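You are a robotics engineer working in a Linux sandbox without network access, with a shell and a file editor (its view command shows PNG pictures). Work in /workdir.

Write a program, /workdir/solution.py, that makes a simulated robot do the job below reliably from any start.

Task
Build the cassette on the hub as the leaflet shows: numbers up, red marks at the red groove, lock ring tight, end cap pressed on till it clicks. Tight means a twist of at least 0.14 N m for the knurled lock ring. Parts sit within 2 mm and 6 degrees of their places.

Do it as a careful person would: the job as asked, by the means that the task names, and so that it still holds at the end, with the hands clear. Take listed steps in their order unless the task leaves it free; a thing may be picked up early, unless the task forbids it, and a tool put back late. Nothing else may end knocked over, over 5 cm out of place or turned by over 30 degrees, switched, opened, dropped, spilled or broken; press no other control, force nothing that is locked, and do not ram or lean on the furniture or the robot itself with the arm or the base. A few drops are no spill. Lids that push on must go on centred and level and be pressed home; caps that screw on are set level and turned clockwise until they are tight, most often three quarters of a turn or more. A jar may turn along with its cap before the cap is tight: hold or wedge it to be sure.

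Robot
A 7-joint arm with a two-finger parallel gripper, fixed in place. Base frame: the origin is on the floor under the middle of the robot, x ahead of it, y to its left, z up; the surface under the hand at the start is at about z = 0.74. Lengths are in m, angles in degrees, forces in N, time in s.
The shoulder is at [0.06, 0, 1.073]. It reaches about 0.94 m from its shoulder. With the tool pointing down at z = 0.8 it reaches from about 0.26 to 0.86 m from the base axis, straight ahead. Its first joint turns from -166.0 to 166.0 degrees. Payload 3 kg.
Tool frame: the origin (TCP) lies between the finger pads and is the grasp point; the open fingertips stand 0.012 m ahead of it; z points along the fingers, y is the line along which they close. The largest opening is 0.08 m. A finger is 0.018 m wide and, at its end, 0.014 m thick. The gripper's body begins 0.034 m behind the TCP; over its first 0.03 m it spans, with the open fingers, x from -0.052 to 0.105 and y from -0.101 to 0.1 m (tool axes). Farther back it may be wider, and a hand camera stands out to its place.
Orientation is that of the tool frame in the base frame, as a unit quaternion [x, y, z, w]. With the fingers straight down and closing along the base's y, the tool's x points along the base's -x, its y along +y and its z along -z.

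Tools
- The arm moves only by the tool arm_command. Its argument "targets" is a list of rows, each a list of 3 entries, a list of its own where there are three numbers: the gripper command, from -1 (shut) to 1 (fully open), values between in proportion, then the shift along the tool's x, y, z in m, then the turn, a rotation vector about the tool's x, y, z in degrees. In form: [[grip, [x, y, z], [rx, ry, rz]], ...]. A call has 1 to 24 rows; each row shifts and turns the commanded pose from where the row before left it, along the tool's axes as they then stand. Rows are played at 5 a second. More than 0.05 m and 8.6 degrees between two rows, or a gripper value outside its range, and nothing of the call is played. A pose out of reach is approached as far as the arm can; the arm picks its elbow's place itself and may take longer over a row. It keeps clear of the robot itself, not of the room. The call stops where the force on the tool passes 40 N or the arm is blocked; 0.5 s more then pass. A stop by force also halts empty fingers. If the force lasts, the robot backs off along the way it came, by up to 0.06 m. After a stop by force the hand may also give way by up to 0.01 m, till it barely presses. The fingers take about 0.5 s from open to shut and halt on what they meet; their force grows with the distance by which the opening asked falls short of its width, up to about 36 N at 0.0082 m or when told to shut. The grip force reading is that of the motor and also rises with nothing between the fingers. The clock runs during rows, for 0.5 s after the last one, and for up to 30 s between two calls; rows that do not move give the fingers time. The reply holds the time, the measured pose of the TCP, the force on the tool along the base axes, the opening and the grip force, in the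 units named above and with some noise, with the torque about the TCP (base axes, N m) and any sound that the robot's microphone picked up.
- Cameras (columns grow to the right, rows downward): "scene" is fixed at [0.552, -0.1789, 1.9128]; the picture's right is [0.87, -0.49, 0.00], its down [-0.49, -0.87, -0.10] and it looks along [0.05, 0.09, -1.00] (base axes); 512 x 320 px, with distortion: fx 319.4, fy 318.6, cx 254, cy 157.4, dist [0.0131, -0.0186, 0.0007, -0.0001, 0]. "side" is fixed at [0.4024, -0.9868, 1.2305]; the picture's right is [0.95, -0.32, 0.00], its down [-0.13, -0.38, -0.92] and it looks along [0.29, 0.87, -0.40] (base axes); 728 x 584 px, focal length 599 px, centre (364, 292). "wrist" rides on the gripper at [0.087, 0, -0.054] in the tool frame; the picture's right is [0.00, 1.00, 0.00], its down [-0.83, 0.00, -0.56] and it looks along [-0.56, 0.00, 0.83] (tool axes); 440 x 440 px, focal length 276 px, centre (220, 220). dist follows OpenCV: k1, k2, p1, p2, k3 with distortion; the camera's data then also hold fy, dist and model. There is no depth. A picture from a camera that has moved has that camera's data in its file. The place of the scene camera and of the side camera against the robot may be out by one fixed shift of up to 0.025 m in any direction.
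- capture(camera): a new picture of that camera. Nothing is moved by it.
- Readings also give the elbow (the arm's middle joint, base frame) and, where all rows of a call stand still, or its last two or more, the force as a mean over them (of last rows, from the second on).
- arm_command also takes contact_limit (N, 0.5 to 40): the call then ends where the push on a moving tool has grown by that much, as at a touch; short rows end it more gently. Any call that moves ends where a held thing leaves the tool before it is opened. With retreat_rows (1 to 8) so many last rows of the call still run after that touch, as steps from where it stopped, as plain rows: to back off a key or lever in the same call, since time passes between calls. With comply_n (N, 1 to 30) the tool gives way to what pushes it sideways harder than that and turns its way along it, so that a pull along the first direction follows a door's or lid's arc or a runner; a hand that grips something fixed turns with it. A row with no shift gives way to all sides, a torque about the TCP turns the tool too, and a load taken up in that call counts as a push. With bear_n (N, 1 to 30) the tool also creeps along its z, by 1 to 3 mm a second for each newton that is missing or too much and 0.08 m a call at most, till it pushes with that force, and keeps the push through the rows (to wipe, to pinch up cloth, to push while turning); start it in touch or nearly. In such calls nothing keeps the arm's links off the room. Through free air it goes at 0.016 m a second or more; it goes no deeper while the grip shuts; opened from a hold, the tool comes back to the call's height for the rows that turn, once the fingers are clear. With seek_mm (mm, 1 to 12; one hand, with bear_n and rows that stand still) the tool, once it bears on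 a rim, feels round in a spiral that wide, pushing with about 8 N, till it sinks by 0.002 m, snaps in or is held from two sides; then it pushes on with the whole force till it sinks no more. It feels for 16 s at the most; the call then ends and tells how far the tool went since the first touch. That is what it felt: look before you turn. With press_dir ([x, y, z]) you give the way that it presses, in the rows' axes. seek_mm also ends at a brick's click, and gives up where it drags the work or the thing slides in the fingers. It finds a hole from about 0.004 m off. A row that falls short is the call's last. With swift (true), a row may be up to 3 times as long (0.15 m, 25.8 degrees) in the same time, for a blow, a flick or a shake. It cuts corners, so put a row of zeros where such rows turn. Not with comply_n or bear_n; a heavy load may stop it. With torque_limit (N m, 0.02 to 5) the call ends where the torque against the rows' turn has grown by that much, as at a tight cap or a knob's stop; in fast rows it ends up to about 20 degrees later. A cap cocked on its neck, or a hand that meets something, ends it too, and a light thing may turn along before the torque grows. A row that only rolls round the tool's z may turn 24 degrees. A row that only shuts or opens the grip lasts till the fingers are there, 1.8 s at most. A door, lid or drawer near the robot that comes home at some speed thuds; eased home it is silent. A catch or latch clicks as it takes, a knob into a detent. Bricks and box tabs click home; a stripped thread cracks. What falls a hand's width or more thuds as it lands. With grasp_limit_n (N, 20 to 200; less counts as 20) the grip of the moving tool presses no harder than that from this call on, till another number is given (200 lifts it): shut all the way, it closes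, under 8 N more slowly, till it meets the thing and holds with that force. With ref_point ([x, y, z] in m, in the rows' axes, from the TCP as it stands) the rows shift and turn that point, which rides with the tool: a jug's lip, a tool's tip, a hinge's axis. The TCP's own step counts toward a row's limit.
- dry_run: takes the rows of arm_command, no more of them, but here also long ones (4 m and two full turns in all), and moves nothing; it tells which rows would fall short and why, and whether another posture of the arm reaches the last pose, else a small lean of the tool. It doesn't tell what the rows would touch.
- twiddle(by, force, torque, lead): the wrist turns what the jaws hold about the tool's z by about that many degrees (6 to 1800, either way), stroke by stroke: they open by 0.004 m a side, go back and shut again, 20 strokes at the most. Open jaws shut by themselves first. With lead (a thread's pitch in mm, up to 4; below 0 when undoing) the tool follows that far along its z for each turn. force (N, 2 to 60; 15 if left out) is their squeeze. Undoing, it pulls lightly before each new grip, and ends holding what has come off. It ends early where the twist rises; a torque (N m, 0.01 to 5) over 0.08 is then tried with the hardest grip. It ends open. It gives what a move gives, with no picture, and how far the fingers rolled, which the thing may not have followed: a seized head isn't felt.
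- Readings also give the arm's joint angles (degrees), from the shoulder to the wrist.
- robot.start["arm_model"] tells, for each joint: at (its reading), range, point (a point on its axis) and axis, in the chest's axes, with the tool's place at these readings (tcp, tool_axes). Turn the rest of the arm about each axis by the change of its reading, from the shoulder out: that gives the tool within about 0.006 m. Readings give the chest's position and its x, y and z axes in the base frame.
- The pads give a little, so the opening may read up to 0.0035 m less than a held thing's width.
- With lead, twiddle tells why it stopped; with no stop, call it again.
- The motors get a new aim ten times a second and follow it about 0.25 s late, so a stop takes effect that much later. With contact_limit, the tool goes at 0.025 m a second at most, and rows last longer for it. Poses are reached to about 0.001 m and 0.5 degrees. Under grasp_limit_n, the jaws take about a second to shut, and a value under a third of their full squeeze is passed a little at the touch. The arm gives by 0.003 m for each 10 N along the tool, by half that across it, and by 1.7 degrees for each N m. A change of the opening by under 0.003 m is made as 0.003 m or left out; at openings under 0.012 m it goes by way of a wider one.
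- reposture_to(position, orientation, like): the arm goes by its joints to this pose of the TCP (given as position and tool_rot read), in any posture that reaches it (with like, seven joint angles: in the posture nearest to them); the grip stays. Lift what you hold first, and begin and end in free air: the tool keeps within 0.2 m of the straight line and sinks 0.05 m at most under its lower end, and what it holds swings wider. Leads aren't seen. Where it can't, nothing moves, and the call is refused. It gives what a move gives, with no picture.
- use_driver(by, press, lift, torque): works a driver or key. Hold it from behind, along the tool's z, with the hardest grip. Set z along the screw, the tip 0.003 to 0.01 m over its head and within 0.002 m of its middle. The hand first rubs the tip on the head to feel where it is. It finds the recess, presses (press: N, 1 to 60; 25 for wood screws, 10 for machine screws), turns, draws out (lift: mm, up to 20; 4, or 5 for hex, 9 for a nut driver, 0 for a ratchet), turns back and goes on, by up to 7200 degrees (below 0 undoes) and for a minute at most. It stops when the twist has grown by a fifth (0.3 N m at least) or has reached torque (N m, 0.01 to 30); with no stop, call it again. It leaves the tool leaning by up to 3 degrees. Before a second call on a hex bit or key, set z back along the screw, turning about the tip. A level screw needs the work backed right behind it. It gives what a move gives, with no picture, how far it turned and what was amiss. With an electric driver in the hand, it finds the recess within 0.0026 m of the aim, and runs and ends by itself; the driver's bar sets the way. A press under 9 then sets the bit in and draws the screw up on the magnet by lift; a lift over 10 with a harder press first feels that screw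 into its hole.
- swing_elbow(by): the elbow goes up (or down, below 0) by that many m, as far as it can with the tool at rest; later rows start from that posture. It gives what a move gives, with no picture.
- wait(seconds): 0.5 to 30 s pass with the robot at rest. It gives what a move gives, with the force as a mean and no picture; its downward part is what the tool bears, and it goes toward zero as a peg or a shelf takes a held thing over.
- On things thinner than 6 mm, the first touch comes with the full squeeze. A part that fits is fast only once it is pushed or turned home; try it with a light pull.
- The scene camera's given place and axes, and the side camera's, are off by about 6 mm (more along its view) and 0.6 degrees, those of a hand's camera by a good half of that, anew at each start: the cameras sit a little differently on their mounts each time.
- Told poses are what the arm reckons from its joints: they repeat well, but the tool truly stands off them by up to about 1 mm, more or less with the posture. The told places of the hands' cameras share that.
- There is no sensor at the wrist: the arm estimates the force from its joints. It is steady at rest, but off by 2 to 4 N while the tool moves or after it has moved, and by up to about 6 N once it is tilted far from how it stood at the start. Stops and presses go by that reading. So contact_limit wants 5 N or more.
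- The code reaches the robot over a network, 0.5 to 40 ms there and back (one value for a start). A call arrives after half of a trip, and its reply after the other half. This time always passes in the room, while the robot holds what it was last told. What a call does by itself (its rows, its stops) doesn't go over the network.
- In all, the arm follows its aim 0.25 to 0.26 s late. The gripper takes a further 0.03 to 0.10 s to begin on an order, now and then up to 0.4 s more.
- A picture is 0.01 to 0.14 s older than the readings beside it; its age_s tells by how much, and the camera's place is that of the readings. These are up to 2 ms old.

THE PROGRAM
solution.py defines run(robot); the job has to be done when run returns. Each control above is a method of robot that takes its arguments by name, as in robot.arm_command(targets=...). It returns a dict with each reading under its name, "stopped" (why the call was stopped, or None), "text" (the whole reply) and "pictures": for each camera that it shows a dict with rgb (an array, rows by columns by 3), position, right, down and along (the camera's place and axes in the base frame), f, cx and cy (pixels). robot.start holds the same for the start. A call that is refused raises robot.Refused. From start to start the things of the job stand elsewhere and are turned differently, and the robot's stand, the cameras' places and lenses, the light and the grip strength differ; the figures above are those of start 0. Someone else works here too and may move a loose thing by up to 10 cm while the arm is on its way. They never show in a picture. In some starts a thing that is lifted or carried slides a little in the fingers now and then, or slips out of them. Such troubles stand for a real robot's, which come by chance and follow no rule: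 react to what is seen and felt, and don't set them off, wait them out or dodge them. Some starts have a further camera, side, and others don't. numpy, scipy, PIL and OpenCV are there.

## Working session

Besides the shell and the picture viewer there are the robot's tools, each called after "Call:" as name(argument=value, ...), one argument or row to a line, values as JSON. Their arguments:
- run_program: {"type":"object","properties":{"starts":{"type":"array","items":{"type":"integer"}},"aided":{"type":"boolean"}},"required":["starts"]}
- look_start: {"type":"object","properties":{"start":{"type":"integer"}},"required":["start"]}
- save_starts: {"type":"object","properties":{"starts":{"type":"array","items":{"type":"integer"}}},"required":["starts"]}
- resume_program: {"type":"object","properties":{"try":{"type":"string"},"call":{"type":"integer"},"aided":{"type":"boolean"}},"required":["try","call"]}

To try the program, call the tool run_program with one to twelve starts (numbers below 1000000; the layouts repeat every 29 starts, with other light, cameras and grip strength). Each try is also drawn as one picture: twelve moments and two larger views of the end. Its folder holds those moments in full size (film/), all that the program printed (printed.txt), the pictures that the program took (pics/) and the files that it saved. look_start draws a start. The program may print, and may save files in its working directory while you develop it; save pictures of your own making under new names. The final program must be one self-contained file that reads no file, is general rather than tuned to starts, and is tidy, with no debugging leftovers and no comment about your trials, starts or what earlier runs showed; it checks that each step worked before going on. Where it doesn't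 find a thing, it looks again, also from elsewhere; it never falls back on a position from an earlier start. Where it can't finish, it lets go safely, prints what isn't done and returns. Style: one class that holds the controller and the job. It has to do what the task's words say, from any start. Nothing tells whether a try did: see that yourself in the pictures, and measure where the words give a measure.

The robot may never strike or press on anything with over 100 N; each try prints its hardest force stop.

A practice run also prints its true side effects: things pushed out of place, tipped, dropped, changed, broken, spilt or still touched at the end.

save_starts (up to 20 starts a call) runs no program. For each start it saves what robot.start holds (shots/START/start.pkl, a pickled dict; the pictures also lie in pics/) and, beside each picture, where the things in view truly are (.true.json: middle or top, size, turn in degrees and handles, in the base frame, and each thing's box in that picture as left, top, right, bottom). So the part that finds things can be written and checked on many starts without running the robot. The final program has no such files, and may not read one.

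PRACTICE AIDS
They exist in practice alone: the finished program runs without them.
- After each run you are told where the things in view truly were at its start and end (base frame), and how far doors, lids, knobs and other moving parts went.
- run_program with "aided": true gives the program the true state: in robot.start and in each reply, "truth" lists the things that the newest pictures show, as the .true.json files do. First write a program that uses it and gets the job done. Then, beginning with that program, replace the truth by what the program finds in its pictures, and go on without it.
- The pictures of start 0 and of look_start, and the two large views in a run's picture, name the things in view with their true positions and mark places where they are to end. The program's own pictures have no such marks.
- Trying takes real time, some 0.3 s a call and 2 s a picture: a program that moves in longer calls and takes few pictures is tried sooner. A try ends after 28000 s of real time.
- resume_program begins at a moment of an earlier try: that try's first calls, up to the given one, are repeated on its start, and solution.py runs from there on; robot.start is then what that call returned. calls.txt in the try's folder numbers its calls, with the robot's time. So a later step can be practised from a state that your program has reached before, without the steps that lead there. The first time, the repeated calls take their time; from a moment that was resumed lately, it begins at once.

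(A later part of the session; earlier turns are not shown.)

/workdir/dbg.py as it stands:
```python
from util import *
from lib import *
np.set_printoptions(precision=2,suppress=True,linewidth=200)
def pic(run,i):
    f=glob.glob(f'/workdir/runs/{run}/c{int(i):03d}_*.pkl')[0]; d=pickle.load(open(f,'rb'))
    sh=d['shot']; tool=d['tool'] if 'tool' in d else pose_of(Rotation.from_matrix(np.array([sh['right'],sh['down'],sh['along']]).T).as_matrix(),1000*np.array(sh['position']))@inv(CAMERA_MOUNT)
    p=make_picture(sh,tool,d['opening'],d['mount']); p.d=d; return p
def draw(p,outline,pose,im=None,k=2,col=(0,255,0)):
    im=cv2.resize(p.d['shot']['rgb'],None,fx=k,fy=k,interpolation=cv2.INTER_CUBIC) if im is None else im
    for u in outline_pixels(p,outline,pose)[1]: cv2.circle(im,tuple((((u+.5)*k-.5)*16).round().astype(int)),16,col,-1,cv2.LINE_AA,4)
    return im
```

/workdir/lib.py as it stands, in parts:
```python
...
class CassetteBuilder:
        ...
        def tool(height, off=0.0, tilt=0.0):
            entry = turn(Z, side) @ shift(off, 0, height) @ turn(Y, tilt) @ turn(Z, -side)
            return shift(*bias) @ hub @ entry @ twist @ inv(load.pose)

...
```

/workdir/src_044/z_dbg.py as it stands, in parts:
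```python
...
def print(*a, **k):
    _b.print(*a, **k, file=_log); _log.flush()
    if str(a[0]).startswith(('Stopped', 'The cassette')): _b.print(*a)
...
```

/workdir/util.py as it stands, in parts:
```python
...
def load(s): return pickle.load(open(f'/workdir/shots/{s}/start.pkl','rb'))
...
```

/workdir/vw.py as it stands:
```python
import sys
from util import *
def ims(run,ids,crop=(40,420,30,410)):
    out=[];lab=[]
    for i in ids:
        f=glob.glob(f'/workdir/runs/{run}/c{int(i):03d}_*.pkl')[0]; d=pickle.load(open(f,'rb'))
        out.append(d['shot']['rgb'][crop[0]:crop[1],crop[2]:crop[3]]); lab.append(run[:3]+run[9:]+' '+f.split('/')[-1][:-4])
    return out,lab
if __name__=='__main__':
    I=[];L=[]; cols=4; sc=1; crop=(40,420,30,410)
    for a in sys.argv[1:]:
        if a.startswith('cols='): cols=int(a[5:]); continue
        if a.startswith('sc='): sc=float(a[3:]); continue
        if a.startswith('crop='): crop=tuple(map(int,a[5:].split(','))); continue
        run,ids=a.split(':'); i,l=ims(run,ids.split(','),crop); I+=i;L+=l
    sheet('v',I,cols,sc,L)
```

View /workdir/tmp/v.png

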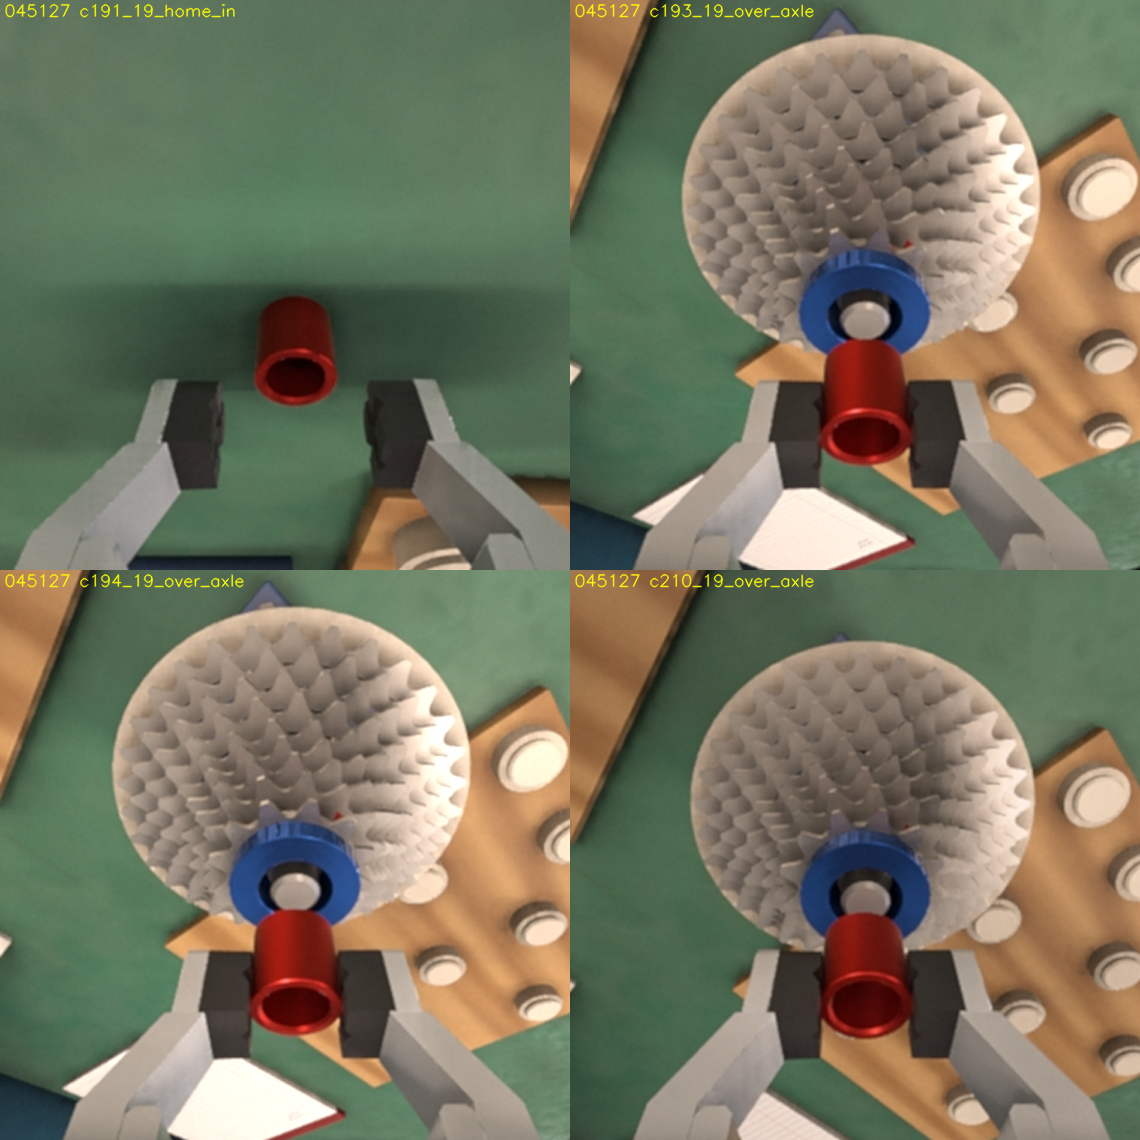

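```bash
cd /workdir && tail -25 runs/045_start127/calls.txt | cut -c1-260; for s in 124 125 126 127 128 129 130 131 133 134 135; do echo "== $s $(grep -o 'hub \[.*groove' runs/045_start$s/log.txt | head -1)"; awk '/^\* lock ring/,0' runs/045_start$s/log.txt | grep -E "tw |hover|cap \[|seat|held" | sed 's/\[c[0-9]*\]//g; s/  */ /g' | cut -c1-75 | awk '/tw /{l=$0; next} {if(l){print l; l=""; f=1} if(f)print}' | head -8; done
```

```text
967 1269.7 s capture
968 1270.7 s arm_command
969 1271.8 s arm_command
970 1272.7 s arm_command
971 1273.6 s arm_command
972 1274.5 s arm_command
973 1275.5 s arm_command
974 1276.4 s arm_command
975 1277.3 s arm_command
976 1278.2 s arm_command
977 1279.1 s arm_command
978 1280.0 s arm_command
979 1280.9 s arm_command
980 1281.8 s arm_command
981 1282.7 s arm_command
982 1283.6 s arm_command
983 1284.5 s arm_command
984 1285.4 s arm_command
985 1286.3 s arm_command
986 1287.0 s arm_command
987 1289.7 s arm_command
988 1291.9 s arm_command
989 1293.2 s arm_command
990 1294.3 s arm_command
991 1296.0 s arm_command
== 124 hub [600.09 -50.11 889.47] groove
 tw [-0.5 -0.2 9.6] 0.0
 seat [ 0.1 0.1 -0.2] [ 0.3 -0. 0. ] sc 0.74 True
 hover [383.5 -37.7 759.3] d [-0.3 1.3 -1.2] [ 0.4 -0.4 0.7] lean 0.0 sc 0.
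 held [ 1.4 -0.6 -0.5] [ 0.1 1.2 -0. ] sc [0.93 0.93] op 19.6
 held [-0.9 0.1 0.5] [-0.1 -1.2 -0. ] sc [0.89 0.89] op 19.6
 cap [ 1.3 1.5 22. ] 15.2 [1.1, 3.2, 13.8] True
 seat [0.9 0.7 0.8] [0.1 0. 0. ] sc 0.71 True
== 125 hub [600.3   -0.08 889.54] groove
 tw [0.3 0.6 9.7] 1.0
 seat [-0.1 -0.1 -0.3] [-0.2 0. 0. ] sc 0.76 True
 hover [450. 91.2 759.7] d [ 0. 0.6 -0.3] [-0.4 0.6 -0.7] lean 0.0 sc 0.90 
 held [ 0.6 -0.2 0.2] [ 0.1 0.8 -0. ] sc [0.94 0.94] op 19.2
 held [-0.6 0. 0.4] [-0.1 -1. -0. ] sc [0.89 0.9 ] op 19.2
 cap [ 0.7 0.6 22.3] 16.7 [-2.5, 2.4, 13.9] True
 seat [0.9 0.7 1. ] [0.1 0.1 0. ] sc 0.70 True
== 126 hub [599.34 -50.23 889.38] groove
 tw [-0.1 0. 9.9] 0.0
 seat [ 0.2 0.1 -1.3] [-0.1 -0.2 0. ] sc 0.75 True
 hover [ 459.1 -127. 758.8] d [ 0.9 0. -1.5] [-0.2 -0.3 -0.4] lean 0.0 sc 0
 held [-0.5 0.3 0.4] [0.1 0.1 0. ] sc [0.93 0.94] op 18.2
 held [-0.2 0. 0.2] [-0. -0.2 -0. ] sc [0.91 0.91] op 18.2
 cap [ 1.4 1.4 21.6] 15.2 [1.7, 3.7, 11.7] True
 seat [0.9 1. 0.3] [ 0.2 -0. 0. ] sc 0.73 True
== 127 hub [700.67   0.27 891.68] groove
 tw [ 0.7 0.5 11. ] 2.0
 seat [ 0.1 -0.5 -0. ] [ 0. -0. -0.] sc 0.85 True
 hover [505.8 58.2 759.3] d [ 0.8 -0. -1.8] [-0.9 -0.1 -0.8] lean 0.0 sc 0.
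 held [ 1. -0. 0.1] [-0.1 0.1 0. ] sc [0.87 0.88] op 19.7
 held [ 0. 0.1 -0.1] [-0.2 -0.2 -0. ] sc [0.85 0.85] op 19.7
 cap [ 0.5 0.7 20.8] 13.7 [-4.1, 1.5, 13.9] False
 held [-0.1 0. 0. ] [ 0. -0.2 0. ] sc [0.84 0.84] op 19.7
 cap [ 0.1 0.4 21. ] 13.7 [-3.0, 0.6, 14.4] False
== 128 hub [599.72 -99.9  889.73] groove
 tw [-0.1 -0.1 9.7] 2.0
 seat [-0. 0.2 -0.6] [-0.1 -0.2 -0. ] sc 0.72 True
 hover [ 440.9 -108.2 759.4] d [ 1.6 -0.3 -1.2] [0.3 0.2 0.3] lean 0.0 sc 0
 held [ 0.1 -0.2 0.3] [-0.2 0.1 -0. ] sc [0.88 0.88] op 18.5
 held [-0.7 0. 0.5] [-0. -0.6 -0. ] sc [0.88 0.88] op 18.5
 cap [ 1.7 0.9 22.3] 15.2 [2.4, 3.3, 14.0] True
 seat [1.1 0.7 0.6] [ 0. -0.1 -0. ] sc 0.70 True
== 129 hub [ 649.94 -150.44  889.97] groove
 tw [-0.8 0.2 9.9] 23.0
 seat [-0.1 -0.1 -1.1] [ 0. -0. -0.] sc 0.77 True
 hover [ 467.4 -267.5 759.1] d [-0.5 1.5 -1.4] [-0.2 -0. 0.1] lean 0.0 sc 0
 held [0.1 0.1 0.4] [-0.1 -0.3 -0. ] sc [0.92 0.92] op 19.5
 held [-0.2 0. 0.1] [-0.1 0. -0. ] sc [0.86 0.86] op 19.5
 cap [ 1.6 0.8 21.7] 15.2 [0.5, 3.9, 14.0] True
 seat [1.5 0.8 0.5] [ 0.1 -0.2 0. ] sc 0.71 True
== 130 hub [ 650.24 -149.7   889.3 ] groove
 tw [-0.5 -0.2 10. ] 0.0
 seat [ 0.5 0.4 -0.8] [-0.1 -0. 0. ] sc 0.77 True
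 hover [ 510.2 -100.4 759.7] d [-0.1 -0.9 0.2] [ 0.1 -0. -0.1] lean 0.0 sc 
 held [ 0.4 0.2 -0.1] [-0. -0. 0.] sc [0.89 0.89] op 19.1
 held [ 0.4 0. -0.4] [-0.2 0.4 0. ] sc [0.85 0.85] op 19.1
 cap [ 0.8 0.4 22. ] 15.2 [-0.2, 3.2, 11.3] True
 seat [1.1 1.2 0.8] [ 0.1 0. -0. ] sc 0.70 True
== 131 hub [ 700.25 -150.2   889.6 ] groove
 tw [ 0.2 -0.2 9.4] 16.0
 seat [ 0.3 0.1 -0.5] [ 0. 0.2 -0. ] sc 0.76 True
 hover [ 546.1 -151.3 759.8] d [ 1.3 -0.1 -0.6] [ 0.3 0.2 -0.1] lean 0.0 sc
 held [0.3 0. 0.3] [-0.1 0.1 0. ] sc [0.92 0.92] op 19.4
 held [ 0.1 -0. -0.1] [-0.1 0.3 0. ] sc [0.9 0.9] op 19.4
 cap [ 1.3 1. 22.2] 15.2 [-2.6, 1.1, 11.7] True
 seat [1.1 0.6 0.9] [ 0. -0.1 0. ] sc 0.71 True
== 133 hub [600.18 -49.38 891.28] groove
 tw [0.6 0.6 9.3] 23.0
 seat [ 0.6 0.7 -1.1] [ 0.2 -0.2 -0. ] sc 0.77 True
 hover [457.9 34.1 760.3] d [ 0.4 -0.7 0. ] [ 0. -0.3 -0.9] lean 0.0 sc 0.8
 held [ 0.8 0.3 -0.1] [0. 0.3 0. ] sc [0.87 0.87] op 18.5
 held [-0.1 0. 0. ] [-0. 0.2 0. ] sc [0.9 0.9] op 18.5
 cap [ 1.9 1.1 21.1] 13.7 [0.8, 0.3, 14.5] True
 seat [ 1.4 1.4 -0.4] [ 0.2 -0.2 -0. ] sc 0.72 True
== 134 hub [599.42 -51.03 890.09] groove
 tw [0.6 0.7 9.8] 1.0
 seat [ 0. 0.2 -1. ] [ 0.2 -0.1 0. ] sc 0.73 True
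 hover [369.1 -68.4 759.4] d [ 1.1 -0.4 -1.2] [ 0. -0.2 -0.3] lean 0.0 sc 0
 held [ 0. -0.2 0.1] [-0.2 0.1 0. ] sc [0.89 0.89] op 19.5
 held [ 0.1 -0. -0.1] [-0.1 -0. -0. ] sc [0.9 0.9] op 19.5
 cap [ 1.8 1.1 21.4] 15.2 [2.6, 2.2, 11.7] True
 seat [1.5 1.1 0.4] [ 0.2 -0.1 0. ] sc 0.72 True
== 135 hub [ 600.01 -100.15  889.4 ] groove
 tw [-0.4 -0.2 9.6] 1.0
 seat [ 0.2 -0.3 -0.6] [ 0.2 -0.2 0. ] sc 0.70 True
 not at hover
 hover [346.3 38.1 758. ] d [-1.8 0.4 -1.9] [-0.2 -0. -0.1] lean 0.0 sc 0.8
 hover [348.6 37.5 759.8] d [ 0.7 -0.4 -0.7] [-0.1 0.1 0.4] lean 0.0 sc 0.9
 hover [347.9 38.2 761. ] d [0.1 0.2 0.1] [-0. -0.3 -0.4] lean 0.0 sc 0.93 
 hover [346.6 38.3 758.1] d [-1.2 0.5 -2.6] [ 0. 0.1 -0. ] lean 0.0 sc 0.87
 hover [348.3 37.4 759.9] d [ 0.2 -0.5 0.2] [-0.3 0.2 0.4] lean 0.0 sc 0.91
```

```bash
cd /workdir && awk '/^\* end cap/,0' runs/045_start135/log.txt | sed 's/  */ /g' | cut -c1-190 | head -50; python3 vw.py 045_start135:175,177,178,180,182,183 cols=3 sc=1
```

```text
* end cap 958.8
 [c172] hunches [(421, -28, 760, 0.89)]
 [c173] [c174] INSPECT [421. -28. 760.] -> [420.3 -27.8 760.3] lean 1 sc 0.90 True
 grip end cap cost 0.67 depth 10.0 room 29 74.0 yaw -75 pitch -0
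 [c175] not at hover
 [c176] hunches [(348, 37, 763, 0.9)]
 [c177] [c178] INSPECT [348. 37. 763.] -> [348. 37.7 759.9] lean 1 sc 0.89 True
 grip end cap cost 1.17 depth 10.0 room 44 55.9 yaw -180 pitch -0
 [c179] SHORT [ 96. -2. -95. 174. -19. 7. -160.] clock: 1013.2
position: [0.3477, 0.038, 0.8082]
tool_rot: [1.0, 0.001, -0.003, -0.001]
ft_force: [-0.6, -0.2, 0.6]
ft_torque: [-0.02, -0.13, 0.02]
opening: 0.0339
finger_force: 0.1
joint angles: [96.5, -2.3, -95.1, 173.7, -19.0, 6.7, -159.9]
elbow: [0.1439, -0.0102, 1.3881]
out of reach, approached 
 [c180] hover [346.3 38.1 758. ] d [-1.8 0.4 -1.9] [-0.2 -0. -0.1] lean 0.0 sc 0.87 0.87
 SHORT [ 96. -2. -95. 174. -19. 7. -160.] clock: 1019.2
position: [0.3477, 0.038, 0.8082]
tool_rot: [1.0, 0.001, -0.003, -0.001]
ft_force: [-0.7, -0.1, 0.7]
ft_torque: [-0.02, -0.15, 0.02]
opening: 0.0339
finger_force: 0.0
joint angles: [96.5, -2.3, -95.1, 173.7, -19.0, 6.7, -159.9]
elbow: [0.1439, -0.0102, 1.3881]
joints allow a turn about
 down [-1.4 0.1 48.3] F [-0.7, -0.1, 0.7]
 SHORT [ 96. -2. -95. 174. -19. 7. -160.] clock: 1025.3
position: [0.3477, 0.038, 0.8082]
tool_rot: [1.0, 0.001, -0.003, -0.001]
ft_force: [-0.6, -0.3, 0.6]
ft_torque: [0.0, -0.13, 0.03]
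opening: 0.0339
finger_force: 0.0
joint angles: [96.5, -2.3, -95.1, 173.7, -19.0, 6.7, -159.9]
elbow: [0.1439, -0.0102, 1.3881]
joints allow a turn about t
 down [-1.4 0.1 48.3] F [-0.6, -0.3, 0.6]
 op 12.1 0.0
 take failed op 12.1
 [c181] hunches [(348, 37, 762, 0.89)]
 [c182] [c183] INSPECT [348. 37. 762.] -> [347.9 37.9 760.5] lean 1 sc 0.90 True
 grip end cap cost 1.17 depth 10.0 room 31 32.0 yaw -42 pitch -0
 [c184] [c185] hover [348.6 37.5 759.8] d [ 0.7 -0.4 -0.7] [-0.1 0.1 0.4] lean 0.0 sc 0.91 0.89
 down [-0. -0.1 15.8] F [-2.3, 0.9, 0.9]
 down [-0. -0.2 15.9] F [-1.3, -0.7, 1.4]
 op 12.5 0.0
```

View /workdir/tmp/v.png

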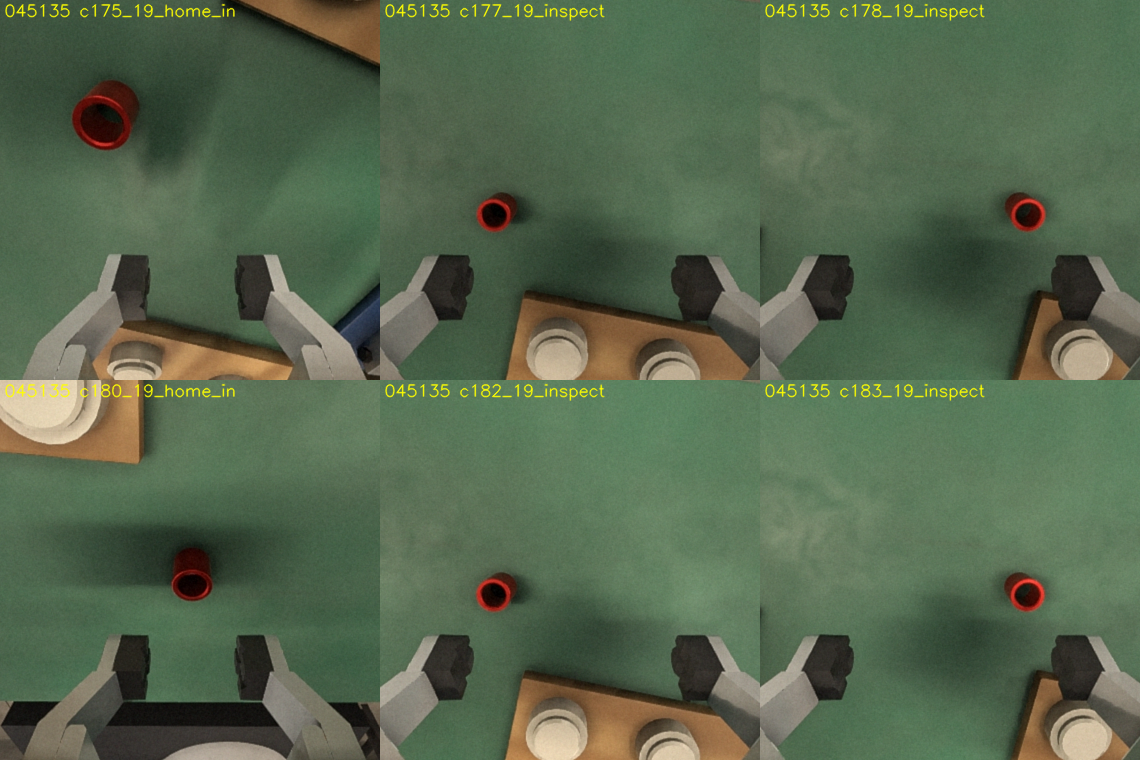

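```bash
cd /workdir && awk '/^\* end cap/,0' runs/045_start135/log.txt | sed 's/  */ /g' | grep -vE "^(position|tool_rot|ft_|opening|finger_force|joint angles)" | cut -c1-210 | sed -n 8,75p; python3 - <<'E'
from dbg import *
s=load(135%29); m=s['arm_model']; print(m['range']); print(s['chest position'], m['point'])
E
```

```text
 grip end cap cost 1.17 depth 10.0 room 44 55.9 yaw -180 pitch -0
 [c179] SHORT [ 96. -2. -95. 174. -19. 7. -160.] clock: 1013.2
elbow: [0.1439, -0.0102, 1.3881]
out of reach, approached 
 [c180] hover [346.3 38.1 758. ] d [-1.8 0.4 -1.9] [-0.2 -0. -0.1] lean 0.0 sc 0.87 0.87
 SHORT [ 96. -2. -95. 174. -19. 7. -160.] clock: 1019.2
elbow: [0.1439, -0.0102, 1.3881]
joints allow a turn about
 down [-1.4 0.1 48.3] F [-0.7, -0.1, 0.7]
 SHORT [ 96. -2. -95. 174. -19. 7. -160.] clock: 1025.3
elbow: [0.1439, -0.0102, 1.3881]
joints allow a turn about t
 down [-1.4 0.1 48.3] F [-0.6, -0.3, 0.6]
 op 12.1 0.0
 take failed op 12.1
 [c181] hunches [(348, 37, 762, 0.89)]
 [c182] [c183] INSPECT [348. 37. 762.] -> [347.9 37.9 760.5] lean 1 sc 0.90 True
 grip end cap cost 1.17 depth 10.0 room 31 32.0 yaw -42 pitch -0
 [c184] [c185] hover [348.6 37.5 759.8] d [ 0.7 -0.4 -0.7] [-0.1 0.1 0.4] lean 0.0 sc 0.91 0.89
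 down [-0. -0.1 15.8] F [-2.3, 0.9, 0.9]
 down [-0. -0.2 15.9] F [-1.3, -0.7, 1.4]
 op 12.5 0.0
 take failed op 12.5
 [c186] hunches [(348, 38, 760, 0.88)]
 [c187] [c188] INSPECT [348. 38. 760.] -> [347.8 37.9 760.9] lean 1 sc 0.89 True
 grip end cap cost 1.18 depth 10.0 room 31 33.3 yaw 142 pitch -0
 [c189] hunches [(348, 38, 760, 0.89)]
 [c190] [c191] INSPECT [348. 38. 760.] -> [347.7 38.1 760.9] lean 1 sc 0.89 True
 grip end cap cost 1.18 depth 10.0 room 31 32.4 yaw -77 pitch -0
 [c192] [c193] hover [347.9 38.2 761. ] d [0.1 0.2 0.1] [-0. -0.3 -0.4] lean 0.0 sc 0.93 0.92
 down [ 0.1 0.1 16.2] F [-0.1, -1.2, 2.9]
 down [-0.2 0.1 15.7] F [-0.4, 0.8, 0.3]
 op 12.5 0.0
 take failed op 12.5
 [c194] hunches [(344, 37, 783, 0.85)]
 [c195] [c196] INSPECT [344. 37. 783.] -> [347.9 37.8 760.7] lean 1 sc 0.88 True
 grip end cap cost 1.17 depth 10.0 room 37 48.9 yaw 172 pitch -0
 [c197] SHORT [ 92. -2. -91. 174. -21. 7. -151.] clock: 1155.6
elbow: [0.1433, -0.011, 1.389]
out of reach, approached as 
 [c198] hover [346.6 38.3 758.1] d [-1.2 0.5 -2.6] [ 0. 0.1 -0. ] lean 0.0 sc 0.87 0.86
 SHORT [ 97. -2. -95. 174. -17. 6. -153.] clock: 1161.9
elbow: [0.144, -0.0071, 1.389]
joints allow a turn about the
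 down [-0.8 0.3 48.2] F [-0.7, 0.6, 2.0]
 SHORT [ 97. -2. -95. 174. -17. 6. -153.] clock: 1167.9
elbow: [0.144, -0.0071, 1.389]
joints allow a turn about the
 down [-0.8 0.3 48.3] F [-0.7, 0.6, 2.1]
 op 12.5 0.0
 take failed op 12.5
 [c199] hunches [(348, 38, 762, 0.9)]
 [c200] [c201] INSPECT [348. 38. 762.] -> [348.2 37.9 759.8] lean 1 sc 0.89 True
 grip end cap cost 1.17 depth 10.0 room 30 31.3 yaw -44 pitch -0
 [c202] [c203] hover [348.3 37.4 759.9] d [ 0.2 -0.5 0.2] [-0.3 0.2 0.4] lean 0.0 sc 0.91 0.89
 down [ 0.2 0.1 17.2] F [-0.4, -1.2, 1.9]
 down [-0.5 0. 17. ] F [-1.8, -0.6, 2.3]
 op 12.5 0.0
 take failed op 12.5
 [c204] hunches [(348, 37, 763, 0.89)]
 [c205] [c206] INSPECT [348. 37. 763.] -> [348.2 37.9 760.4] lean 1 sc 0.89 True
 grip end cap cost 1.17 depth 10.0 room 32 41.8 yaw -16 pitch -0
 [c207] hunches [(348, 38, 762, 0.9)]
 [c208] [c209] INSPECT [348. 38. 762.] -> [347.7 37.9 760.7] lean 1 sc 0.89 True
 grip end cap cost 1.17 depth 10.0 room 31 32.2 yaw -68 pitch -0
 [c210] [c211] hover [348. 37.7 760.4] d [ 0.3 -0.2 -0.4] [ 0. -0.3 -0.3] lean 0.0 sc 0.93 0.91
 down [-0.2 -0.3 15.8] F [-2.2, -0.2, 2.0]
 down [ 0.2 0.2 15.8] F [-2.5, -0.4, 1.3]
[[-164.0, 164.0], [-99.0, 99.0], [-164.0, 164.0], [6.0, 174.0], [-164.0, 164.0], [-33.0, 179.0], [-209.0, 119.0]]
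[-0.0, -0.0001, 1.0731] [[0.06, 0.0, 0.0], [0.06, 0.0, 0.0], [-0.0031, -0.0225, 0.3088], [0.0726, 0.0054, 0.3263], [0.4409, 0.141, 0.3116], [0.4409, 0.141, 0.3116], [0.5234, 0.1714, 0.2046]]
```

```bash
cd /workdir && awk '/^\* 14T/,0' runs/045_start132/log.txt | sed 's/  */ /g' | cut -c1-190 | head -70
```

```text
* 14T sprocket 561.7
 grip 14T sprocket cost 2.08 depth 7.2 room 24 11.5 yaw 48 pitch 30
 [c133] [c134] hover [436.3 258.5 765.1] d [-0.1 2.9 -2.4] [-0.2 0.2 0.1] lean 0.0 sc 0.77 0.77
 down [ 0.3 -0.7 0.4] F [1.7, 0.2, 1.5]
 op 58.1 38.1
 [c135] held [-1.4 0.7 0.4] [1.3 0.7 0.1] sc [0.73 0.73] op 58.1
 STOP stopped in row 13: the held thing left the tool; the commanded pose is now [599.8 -36.4 931.7] [0.6, 0.6, 0.5]
 HEARD thud
 LOST 14T sprocket [598. -40. 924.]
 NOTON op 42.9
 [c136] [c137] [c138] seat [ 0.4 -0.7 0. ] [-0. -0. 1.] sc 0.00 True
 seat [-0.6 -1.3 -1.1] [0. 0. 0.5] sc 0.00 True
 seat [ 0.5 -3.3 -1.5] [0. 0. 0.7] sc 0.18 True
 [c139] [c140] INSPECT [599. -51. 892.] -> [600.9 -46.1 884.4] lean 12 sc 0.27 True
 [c141] hunches [(523, 101, 756, 0.75)]
 [c142] [c143] INSPECT [523. 101. 756.] -> [524.2 102.9 754.3] lean 1 sc 0.63 True
 mark [0.01, 0.0] UPTURNED
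 grip 14T sprocket cost 15.30 depth 2.5 room 19 9.2 yaw 63 pitch 30
 [c144] spot [ 298. -237. 740.] room 110.0
 [c145] [c146] hover [525. 103.3 753.5] d [ 0.8 0.4 -0.8] [0.2 0.3 0.1] lean 0.0 sc 0.72 0.69
 down [0.2 0.1 1.7] F [-2.2, -1.1, 5.7]
 op 57.7 38.0
 STOP stopped in row 3: the held thing left the tool; the commanded pose is now t [524.8 102.2 770.6] [-0.1, 0.2, 1.4]
 LOST 14T sprocket [525. 103. 756.]
 take failed op 42.9
 [c147] hunches [(530, 97, 754, 0.7), (594, -44, 886, 0.52)]
 [c148] [c149] INSPECT [530. 97. 754.] -> [531. 99.2 754.1] lean 1 sc 0.70 True
 mark [0.01, 0.0] UPTURNED
 grip 14T sprocket cost 15.74 depth 2.5 room 13 3.9 yaw 140 pitch 30
 [c150] spot [ 298. -237. 740.] room 110.0
 [c151] [c152] hover [532. 99.5 752.9] d [ 1. 0.3 -1.2] [-0.4 0.3 0.2] lean 0.0 sc 0.73 0.80
 down [-0.4 -0.2 2.4] F [1.2, 1.7, 4.9]
 down [0. 0.5 2.3] F [-1.4, 0.3, 6.2]
 STOP stopped in row 2: the force on the tool passed its limit at 40 N (the readi [531.2 99.9 769.3] [-3.2, 0.4, 2.8]
 op 42.9 0.1
 take failed op 42.9
 [c153] hunches [(538, 92, 753, 0.72), (594, -43, 887, 0.47)]
 [c154] [c155] INSPECT [538. 92. 753.] -> [538.2 93.7 754.4] lean 1 sc 0.71 True
 mark [0.01, 0.0] UPTURNED
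 grip 14T sprocket cost 16.11 depth 2.5 room 14 15.7 yaw 169 pitch 30
 [c156] spot [ 298. -237. 740.] room 110.0
 [c157] [c158] hover [539.9 93.9 753.2] d [ 1.7 0.2 -1.2] [-0.2 0. 0. ] lean 0.0 sc 0.84 0.90
 down [-0.4 0.2 2. ] F [-2.8, 0.7, 4.0]
 down [ 0.4 -0.5 2. ] F [-1.5, 0.5, 5.0]
 op 57.7 38.0
 STOP stopped in row 3: the held thing left the tool; the commanded pose is now t [540.8 94. 770.5] [-1.0, 1.7, -0.7]
 LOST 14T sprocket [540. 94. 756.]
 take failed op 42.9
 [c159] hunches [(541, 101, 754, 0.73), (594, -45, 887, 0.39)]
 [c160] [c161] INSPECT [541. 101. 754.] -> [541.6 102.3 753.1] lean 1 sc 0.83 True
 mark [0.01, 0.01] UPTURNED
 grip 14T sprocket cost 16.19 depth 2.5 room 23 6.7 yaw -32 pitch 2
 DRAG [542. 102. 753.] [-44. -8. 0.] 40 cost 0.0
 tool [518. 138. 772.] yaw 30 pitch 15 60 -0.7
 STOP stopped in row 11: the force on the tool changed by as much as was asked; t [517.7 137.6 772.2] [-0.5, -0.1, 2.8]
 [c162] STOP stopped in row 12: the force on the tool changed by as much as was asked; t [479.7 131.3 775. ] [-1.5, 1.0, 6.1]
 dragged [-38. -6.3 2.1] 0.9 [-1.5, 1.0, 6.1]
 [c163] [c164] hunches [(530, 98, 755, 0.73), (594, -43, 888, 0.53)]
 [c165] [c166] INSPECT [530. 98. 755.] -> [531. 100. 754.] lean 1 sc 0.63 True
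 mark [0.01, 0.0] UPTURNED
 grip 14T sprocket cost 15.31 depth 2.5 room 19 3.2 yaw 69 pitch 30
 [c167] spot [ 298. -237. 740.] room 110.0
 [c168] [c169] hover [531.5 100.7 753. ] d [ 0.4 0.7 -1. ] [-0.2 0.6 0.3] lean 0.0 sc 0.72 0.70
 down [-0.1 -0.4 2. ] F [-1.8, 0.0, 6.7]
 down [0.8 0.1 2.2] F [-2.0, -0.3, 6.9]
 STOP stopped in row 1: the force on the tool passed its limit at 40 N (the readi [531.6 101.8 769.1] [0.2, 0.1, 6.0]
 op 42.9 0.0
 take failed op 42.9
 [c170] hunches [(530, 92, 755, 0.72), (595, -44, 887, 0.45)]
 [c171] [c172] INSPECT [530. 92. 755.] -> [530.5 93.3 754.5] lean 1 sc 0.67 True
```

```bash
cd /workdir && awk '/^\* 14T/,0' runs/045_start132/log.txt | sed 's/  */ /g' | grep -v "mark \[" | cut -c1-170 | sed -n 66,170p; python3 vw.py 045_start132:141,143,146,152,158,162 cols=3 sc=1
```

```text
 grip 14T sprocket cost 15.88 depth 2.5 room 14 16.1 yaw 158 pitch 30
 [c173] spot [ 298. -237. 740.] room 110.0
 [c174] [c175] hover [532.3 93.4 753.1] d [ 1.9 0.1 -1.4] [ 0.1 -0.1 -0.1] lean 0.0 sc 0.80 0.87
 down [ 0.2 -0. 2. ] F [-1.0, 0.9, 6.5]
 down [ 0. -0. 2.] F [-0.8, 0.4, 5.8]
 STOP stopped in row 1: the force on the tool passed its limit at 40 N (the readi [531.1 93.8 770.2] [-2.7, 1.9, 0.0]
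 op 58.8 0.1
 LOST 14T sprocket [531. 94. 763.]
 take failed op 42.9
 [c176] hunches [(543, 107, 751, 0.72)]
 [c177] [c178] INSPECT [543. 107. 751.] -> [543.1 107.8 753.7] lean 0 sc 0.85 True
 grip 14T sprocket cost 16.01 depth 2.5 room 5 12.2 yaw 34 pitch 43
 [c179] spot [ 298. -237. 740.] room 110.0
 [c180] [c181] hover [543.5 108.1 753.1] d [ 0.4 0.2 -0.6] [0.3 0.1 0.1] lean 0.0 sc 0.75 0.80
 down [-0.2 0.1 2.3] F [-2.9, 0.2, 7.6]
 down [-0.1 0. 2.3] F [-2.6, 0.2, 7.3]
 op 42.5 0.1
 take failed op 42.5
 [c182] hunches [(534, 102, 754, 0.73), (595, -43, 887, 0.6)]
 [c183] [c184] INSPECT [534. 102. 754.] -> [535. 103.1 753.9] lean 1 sc 0.68 True
 grip 14T sprocket cost 16.18 depth 2.5 room 31 7.6 yaw -39 pitch 2
 DRAG [535. 103. 754.] [ 0. 45. 0.] 40 cost 0.0
 tool [547. 143. 773.] yaw 150 pitch -15 60 -0.7
 STOP stopped in row 14: the force on the tool changed by as much as was asked; t [546.6 143.1 772. ] [-0.4, -1.1, 2.2]
 [c185] dragged [-0.1 44.9 0.5] -0.1 [1.3, -0.5, 3.6]
 [c186] [c187] hunches [(534, 121, 752, 0.73), (595, -43, 887, 0.54)]
 [c188] [c189] INSPECT [534. 121. 752.] -> [534.5 122. 753.2] lean 0 sc 0.83 True
 grip 14T sprocket cost 15.54 depth 2.5 room 14 10.2 yaw 37 pitch 30
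 [c190] spot [ 298. -237. 740.] room 110.0
 [c191] [c192] hover [535.1 122.6 752.9] d [ 0.5 0.6 -0.3] [ 0.8 0.2 -0. ] lean 0.0 sc 0.65 0.67
 down [-0.4 0. 2.3] F [-2.0, 0.1, 9.3]
 down [ 0.5 -0.2 2.4] F [-2.3, -1.1, 8.0]
 op 58.1 38.3
 STOP stopped in row 4: the held thing left the tool; the commanded pose is now t [534.2 121.7 771.3] [-0.8, -0.2, 0.6]
 LOST 14T sprocket [534. 122. 757.]
 take failed op 42.5
 [c193] hunches [(526, 128, 755, 0.75), (595, -43, 885, 0.7)]
 [c194] [c195] INSPECT [526. 128. 755.] -> [527.6 130.6 753.2] lean 0 sc 0.58 True
 grip 14T sprocket cost 15.75 depth 2.5 room 13 14.8 yaw 122 pitch 30
 [c196] spot [ 298. -237. 740.] room 110.0
 [c197] [c198] hover [527.2 131.7 752.6] d [-0.4 1. -0.6] [-0.1 0.4 0.3] lean 0.0 sc 0.69 0.69
 STOP stopped in row 4: the force on the tool changed by as much as was asked; th [527.6 130.6 767.4] [-2.5, 0.8, 2.4]
 down [-0.4 0.3 2.4] F [-2.5, 0.8, 2.4]
 down [ 0.4 -0.6 2.5] F [1.2, 1.9, 6.6]
 op 58.1 37.7
 [c199] held [-1.2 0.8 1.2] [ 0. 1.2 -0.1] sc [0.77 0.77] op 58.1
 FLIP [ 298. -237. 835.] yaw 75 pitch 30 -74 -150 cost 1.8
 [c200] HEARD thud
 [c201] HEARD thud
 [c202] hunches []
 [c203] hunches []
 [c204] hunches []
 [c205] hunches []
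 [c206] hunches []
 [c207] [c208] [c209] stock [('12T', 562, -347, 0.71), ('loc', 387, -126, 0.87), ('end', 431, -52, 0.87)]
 hunches [(562, -341, 767, 0.3), (562, -353, 774, 0.3)]
 [c210] [c211] INSPECT [ 562. -341. 767.] -> [ 558.9 -347. 758.4] lean 22 sc 0.35 True
 [c212] [c213] INSPECT [ 562. -353. 774.] -> [ 558.5 -347.3 759.6] lean 20 sc 0.31 True
 hunches [(556, -348, 765, 0.25)]
 hunches []
 [c214] [c215] [c216] [c217] stock [('12T', 559, -351, 0.67), ('loc', 386, -132, 0.92), ('end', 430, -56, 0.81)]
 hunches []
 hunches [(594, -46, 888, 0.32)]
 [c218] [c219] INSPECT [594. -46. 888.] -> [603.6 -52.3 887. ] lean 14 sc 0.30 True
 hunches [(591, -59, 888, 0.3), (564, -351, 764, 0.25)]
 [c220] [c221] INSPECT [591. -59. 888.] -> [603.8 -49.1 886.8] lean 14 sc 0.29 True
 hunches []
 [c222] [c223] [c224] stock [('12T', 560, -350, 0.7), ('loc', 385, -130, 0.94), ('end', 431, -56, 0.89)]
 hunches []
 hunches [(565, -358, 752, 0.31)]
 [c225] [c226] INSPECT [ 565. -358. 752.] -> [ 562.7 -345.9 759.2] lean 23 sc 0.28 True
 hunches []
Stopped: the 14T sprocket was not found. Not done: 14T sprocket, 12T sprocket, lock ring, end cap
```

View /workdir/tmp/v.png

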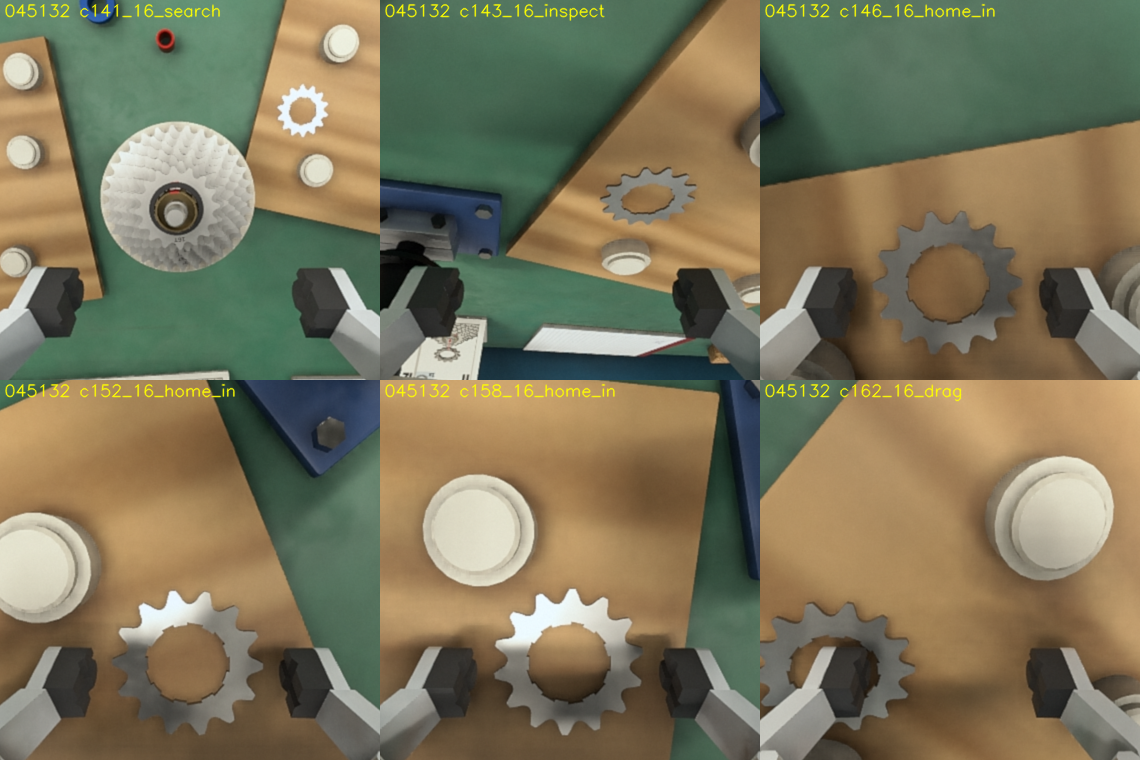

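```bash
cd /workdir && python3 vw.py 045_start132:196,199,200,201,202,205 cols=3 sc=1; grep -h -A3 "FLIP" runs/04[2345]_start*/log.txt | grep -v "^--" | sed 's/  */ /g' | cut -c1-130 | grep -A3 -E "pitch (30|43|2|9|57) -[5-9]" | head -100
```

```text
 FLIP [ 360. -119. 846.] yaw 75 pitch 43 -81 -136 cost 2.4
 [c304] [c305] [c306] hunches [(318, -163, 749, 0.91), (593, -44, 754, 0.55)]
 [c307] [c308] INSPECT [ 318. -163. 749.] -> [ 318.2 -161.7 739.1] lean 178 sc 0.82 True
 grip lock ring cost 13.58 depth 13.2 room 12 113.1 yaw -32 pitch -135
 FLIP [ 320. -169. 843.] yaw 60 pitch 43 -79 -134 cost 2.6
 [c313] [c314] [c315] hunches [(565, -5, 754, 0.55), (281, -200, 754, 0.55)]
 [c316] [c317] INSPECT [565. -5. 754.] -> [595.4 2.1 741.9] lean 162 sc 0.14 True
 [c318] [c319] INSPECT [ 281. -200. 754.] -> [ 281.3 -204. 738.7] lean 178 sc 0.85 True
 FLIP [ 310. -199. 843.] yaw 60 pitch 43 -79 -134 cost 2.5
 INJECT lock ring [ 317. -187. 800.]
 LOST lock ring [ 317. -187. 800.]
Stopped: the lock ring is not tight 
--
 FLIP [ 298. -237. 835.] yaw 75 pitch 30 -74 -150 cost 1.8
 [c200] HEARD thud
 [c201] HEARD thud
 [c202] hunches []
```

View /workdir/tmp/v.png

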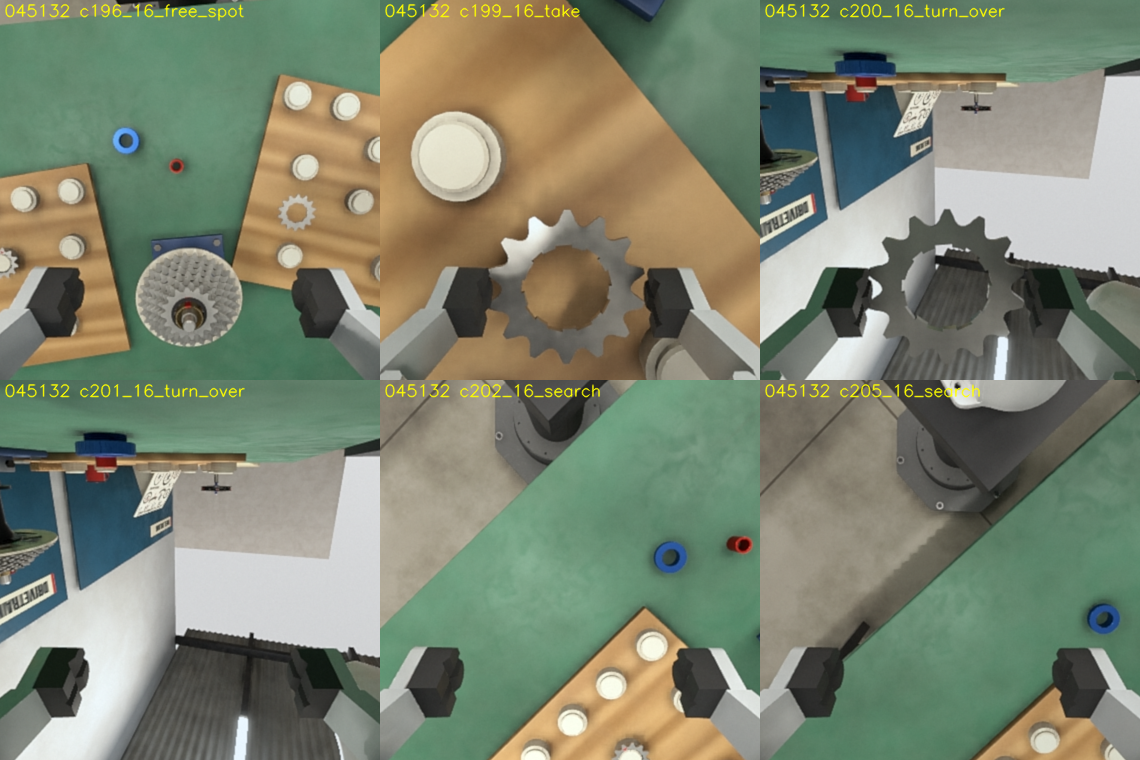

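```bash
cd /workdir && for s in 124 125 126 127 128 129 130 131 133 134 135; do echo "$s $(grep -E '^ +tw ' runs/045_start$s/log.txt | awk '{printf "%s ", $NF}') | $(awk '/^\* 14T/,/^\* end/' runs/045_start$s/log.txt | grep -o 'seat .*' | sed 's/  */ /g; s/\[ /[/g' | awk '{printf "%s %s; ", $4, $(NF-1)}')"; done; awk '/^\* 14T/,/^\* lock/' runs/045_start127/log.txt | sed 's/  */ /g' | cut -c1-170; python3 - <<'E'
from dbg import *
for i in (179,180,184,185,193):
    p=pic('045_start135',i); print(i,p.tool[:3,3].round(), p.d.keys() if i==179 else '', p.d.get('joints'))
E
grep -c UPTURNED runs/04[2345]*/log.txt | grep -v ":0"
```

```text
124 360.0 360.0 360.0 360.0 360.0 333.0 0.0  | 0.2] 0.49; -0.2] 0.63; -0.2] 0.74; 
125 360.0 360.0 360.0 360.0 360.0 332.0 1.0  | -0.4] 0.58; -0.9] 0.74; -0.3] 0.76; 
126 360.0 360.0 360.0 360.0 360.0 332.0 0.0  | -0.9] 0.52; -1.6] 0.71; -1.3] 0.75; 
127 360.0 360.0 258.0 2.0  | -2.9] 0.54; 1.6] 0.48; -0. 0.85; 
128 360.0 360.0 360.0 360.0 360.0 360.0 56.0 2.0  | -0.3] 0.44; -0.4] 0.48; -0.6] 0.62; -0.9] 0.53; -0.6] 0.72; 
129 360.0 360.0 360.0 360.0 360.0 323.0 23.0  | -0.6] 0.35; -1.5] 0.37; -1.1] 0.77; 
130 360.0 360.0 360.0 360.0 360.0 340.0 28.0 0.0  | -1.2] 0.61; -1.2] 0.66; -0.8] 0.77; 
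131 360.0 360.0 360.0 360.0 360.0 350.0 16.0  | -0.3] 0.54; -1. 0.65; -0.5] 0.76; 
133 360.0 360.0 360.0 360.0 360.0 332.0 23.0  | -1.2] 0.61; -1.7] 0.70; -1.1] 0.77; 
134 360.0 360.0 360.0 360.0 360.0 360.0 0.0 1.0  | -1. 0.50; 2.2] 0.66; -1.6] 0.06; 3.6] 0.67; 3.2] 0.50; -0.5] 0.46; -1. 0.73; 
135 360.0 360.0 360.0 360.0 360.0 333.0 1.0  | -0.3] 0.47; -0.9] 0.69; -0.6] 0.70; 
* 14T sprocket 710.9
 grip 14T sprocket cost 2.10 depth 7.2 room 22 20.5 yaw -0 pitch 30
 [c159] [c160] hover [672.7 259.1 765.9] d [ 0.8 -3.6 -1.1] [-0.2 -0.3 -0.6] lean 0.0 sc 0.88 0.90
 down [0.4 0.5 0.8] F [-0.9, -2.1, -0.6]
 op 58.4 21.1
 [c161] held [-0.5 -1.3 0.4] [-1. 0.2 0. ] sc [0.73 0.73] op 58.4
 [c162] held [-0.2 0.2 -0.5] [-1.1 -0.2 0.1] sc [0.45 0.45] op 58.4
 sight [-2.3 -0.7 25.8] [-1.2 -0.2 0.1] hub [-1.5 0.4] q 0.74 e [0.6 1.2 0.4] F [-1.5, -0.4, -0.8]
 [c163] held [ 0.3 -0.1 0.4] [ 1.2 0.7 -0.3] sc [0.47 0.47] op 58.4
 sight [ 0.7 -1.6 7. ] [ 1.1 0.7 -0.3] hub [-1.1 0.2] q 0.70 e [-0. 1.3 0.6] F [-2.5, 0.0, -0.2]
 [c164] held [-0.1 0.1 0.1] [-0.4 -0.1 0.1] sc [0.57 0.58] op 58.4
 sight [-0.4 -0.1 -0.6] [-0.5 0.2 0. ] hub [-1.2 0.2] q 0.78 e [0.3 0.4 1.6] F [-0.6, -1.0, 3.4]
 BLOCKED [ 0.2 -0.3 -0.6]
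 [c165] held [-0. 0. -0.1] [ 0.2 0.3 -0.2] sc [0.43 0.43] op 58.4
 sight [-0.5 0.3 6.2] [ 0.1 0.1 -0.2] hub [-1.3 0.3] q 0.72 e [ 0.5 -0.2 0.2] F [-1.1, -1.1, 0.8]
 [c166] held [ 0.1 -0. 0.2] [-0.2 -0.5 0.3] sc [0.57 0.56] op 58.4
 sight [ 0.2 1. -0.3] [ 0. -0.2 0.3] hub [-1.1 0.3] q 0.77 e [ 0.3 -0.8 1.7] F [-0.5, -1.8, 2.1]
 BLOCKED [-1.1 -0. -0.3]
 [c167] held [ 0. -0. 0.1] [-0.1 0.1 -0. ] sc [0.44 0.43] op 58.4
 sight [-0.4 -1.2 6.6] [-0.1 -0.1 0.2] hub [-1.2 0.1] q 0.70 e [0.5 0.5 0.5] F [-1.8, -1.9, -1.7]
 [c168] held [ 0. 0. -0.1] [ 0.1 0.2 -0.1] sc [0.52 0.52] op 58.4
 sight [-0.3 0.5 -0.3] [ 0.4 0.3 -0. ] hub [-1.1 0.2] q 0.74 e [ 0.6 -0.7 2. ] F [-2.2, -3.7, 4.3]
 BLOCKED [-0.4 -0.4 -0.3]
 [c169] held [-0. -0.1 -0.2] [ 0.4 0.3 -0.1] sc [0.52 0.52] op 58.4
 sight [ 0.8 -0.9 6. ] [ 0.3 0.4 -0. ] hub [-0.1 0.3] q 0.70 e [0.4 0.1 0.2] F [-1.4, -1.3, -0.9]
 [c170] held [-0. 0.1 0.1] [-0.3 0.3 0.1] sc [0.57 0.57] op 58.4
 sight [-0.6 -0.1 -1.4] [-0.2 0.5 -0.2] hub [-1. 0.5] q 0.71 e [ 0. -0.2 0.7] F [-2.3, -1.9, -1.1]
 [c171] seat [-1. 0.1 -2.9] [ 0. -0. 0.2] sc 0.54 True
* 12T sprocket 754.3
 grip 12T sprocket cost 2.28 depth 6.2 room 31 37.7 yaw 39 pitch 30
 [c172] [c173] hover [ 710.5 -294.7 767.6] d [-1. -2.2 -2. ] [-0.1 -0.2 -0.4] lean 0.0 sc 0.78 0.79
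 down [-0.1 0.3 -0.2] F [0.0, -1.5, -0.8]
 op 50.8 21.4
 [c174] held [-0.4 0.3 0.2] [ 0.8 0.7 -0.1] sc [0.66 0.65] op 50.8
 [c175] held [ 0.2 0.2 -0.1] [-0.3 1.2 -0.4] sc [0.65 0.65] op 50.8
 sight [-0.3 -0.3 28.3] [-0.2 1.1 -0.6] hub [-0.7 -0.3] q 0.74 e [-0.2 0.2 0.2] F [0.8, -0.6, 0.0]
 [c176] held [-0. 0.2 0.4] [-0.7 -0.6 0.3] sc [0.51 0.52] op 50.8
 sight [-0.1 0.3 9.3] [-0.8 -0.6 0.1] hub [-0.6 0.3] q 0.68 e [0.2 0.5 0.6] F [0.5, -0.5, -0.2]
 [c177] held [0.1 0. 0.3] [ 0.5 0.2 -0. ] sc [0.54 0.54] op 50.8
 sight [-1.1 -0.2 2.5] [0.7 0.3 0. ] hub [-0.8 -0.1] q 0.64 e [0.8 0. 1.2] F [0.3, -1.3, 0.4]
 [c178] seat [-1.4 -0.5 1.6] [-0.1 -0.2 -0.9] sc 0.48 True
* lock ring 779.8
179 [348.  38. 808.] dict_keys(['shot', 'opening', 'tool', 'mount', 'hub', 'truth', 'joints']) [96.5, -2.3, -95.1, 173.7, -18.9, 6.7, -159.9]
180 [348.  38. 808.]  [96.5, -2.3, -95.1, 173.7, -19.0, 6.7, -159.9]
184 [348.  38. 808.]  [-81.1, -2.4, 95.2, 173.7, 20.7, 6.6, 35.4]
185 [349.  37. 792.]  [-78.6, -31.6, 109.2, 164.9, 83.4, 29.9, -7.0]
193 [348.  39. 794.]  [-77.0, -31.6, 108.2, 165.3, 83.1, 29.9, 29.3]
runs/042_start107/log.txt:12
runs/044_start114/log.txt:1
runs/045_start132/log.txt:10
```

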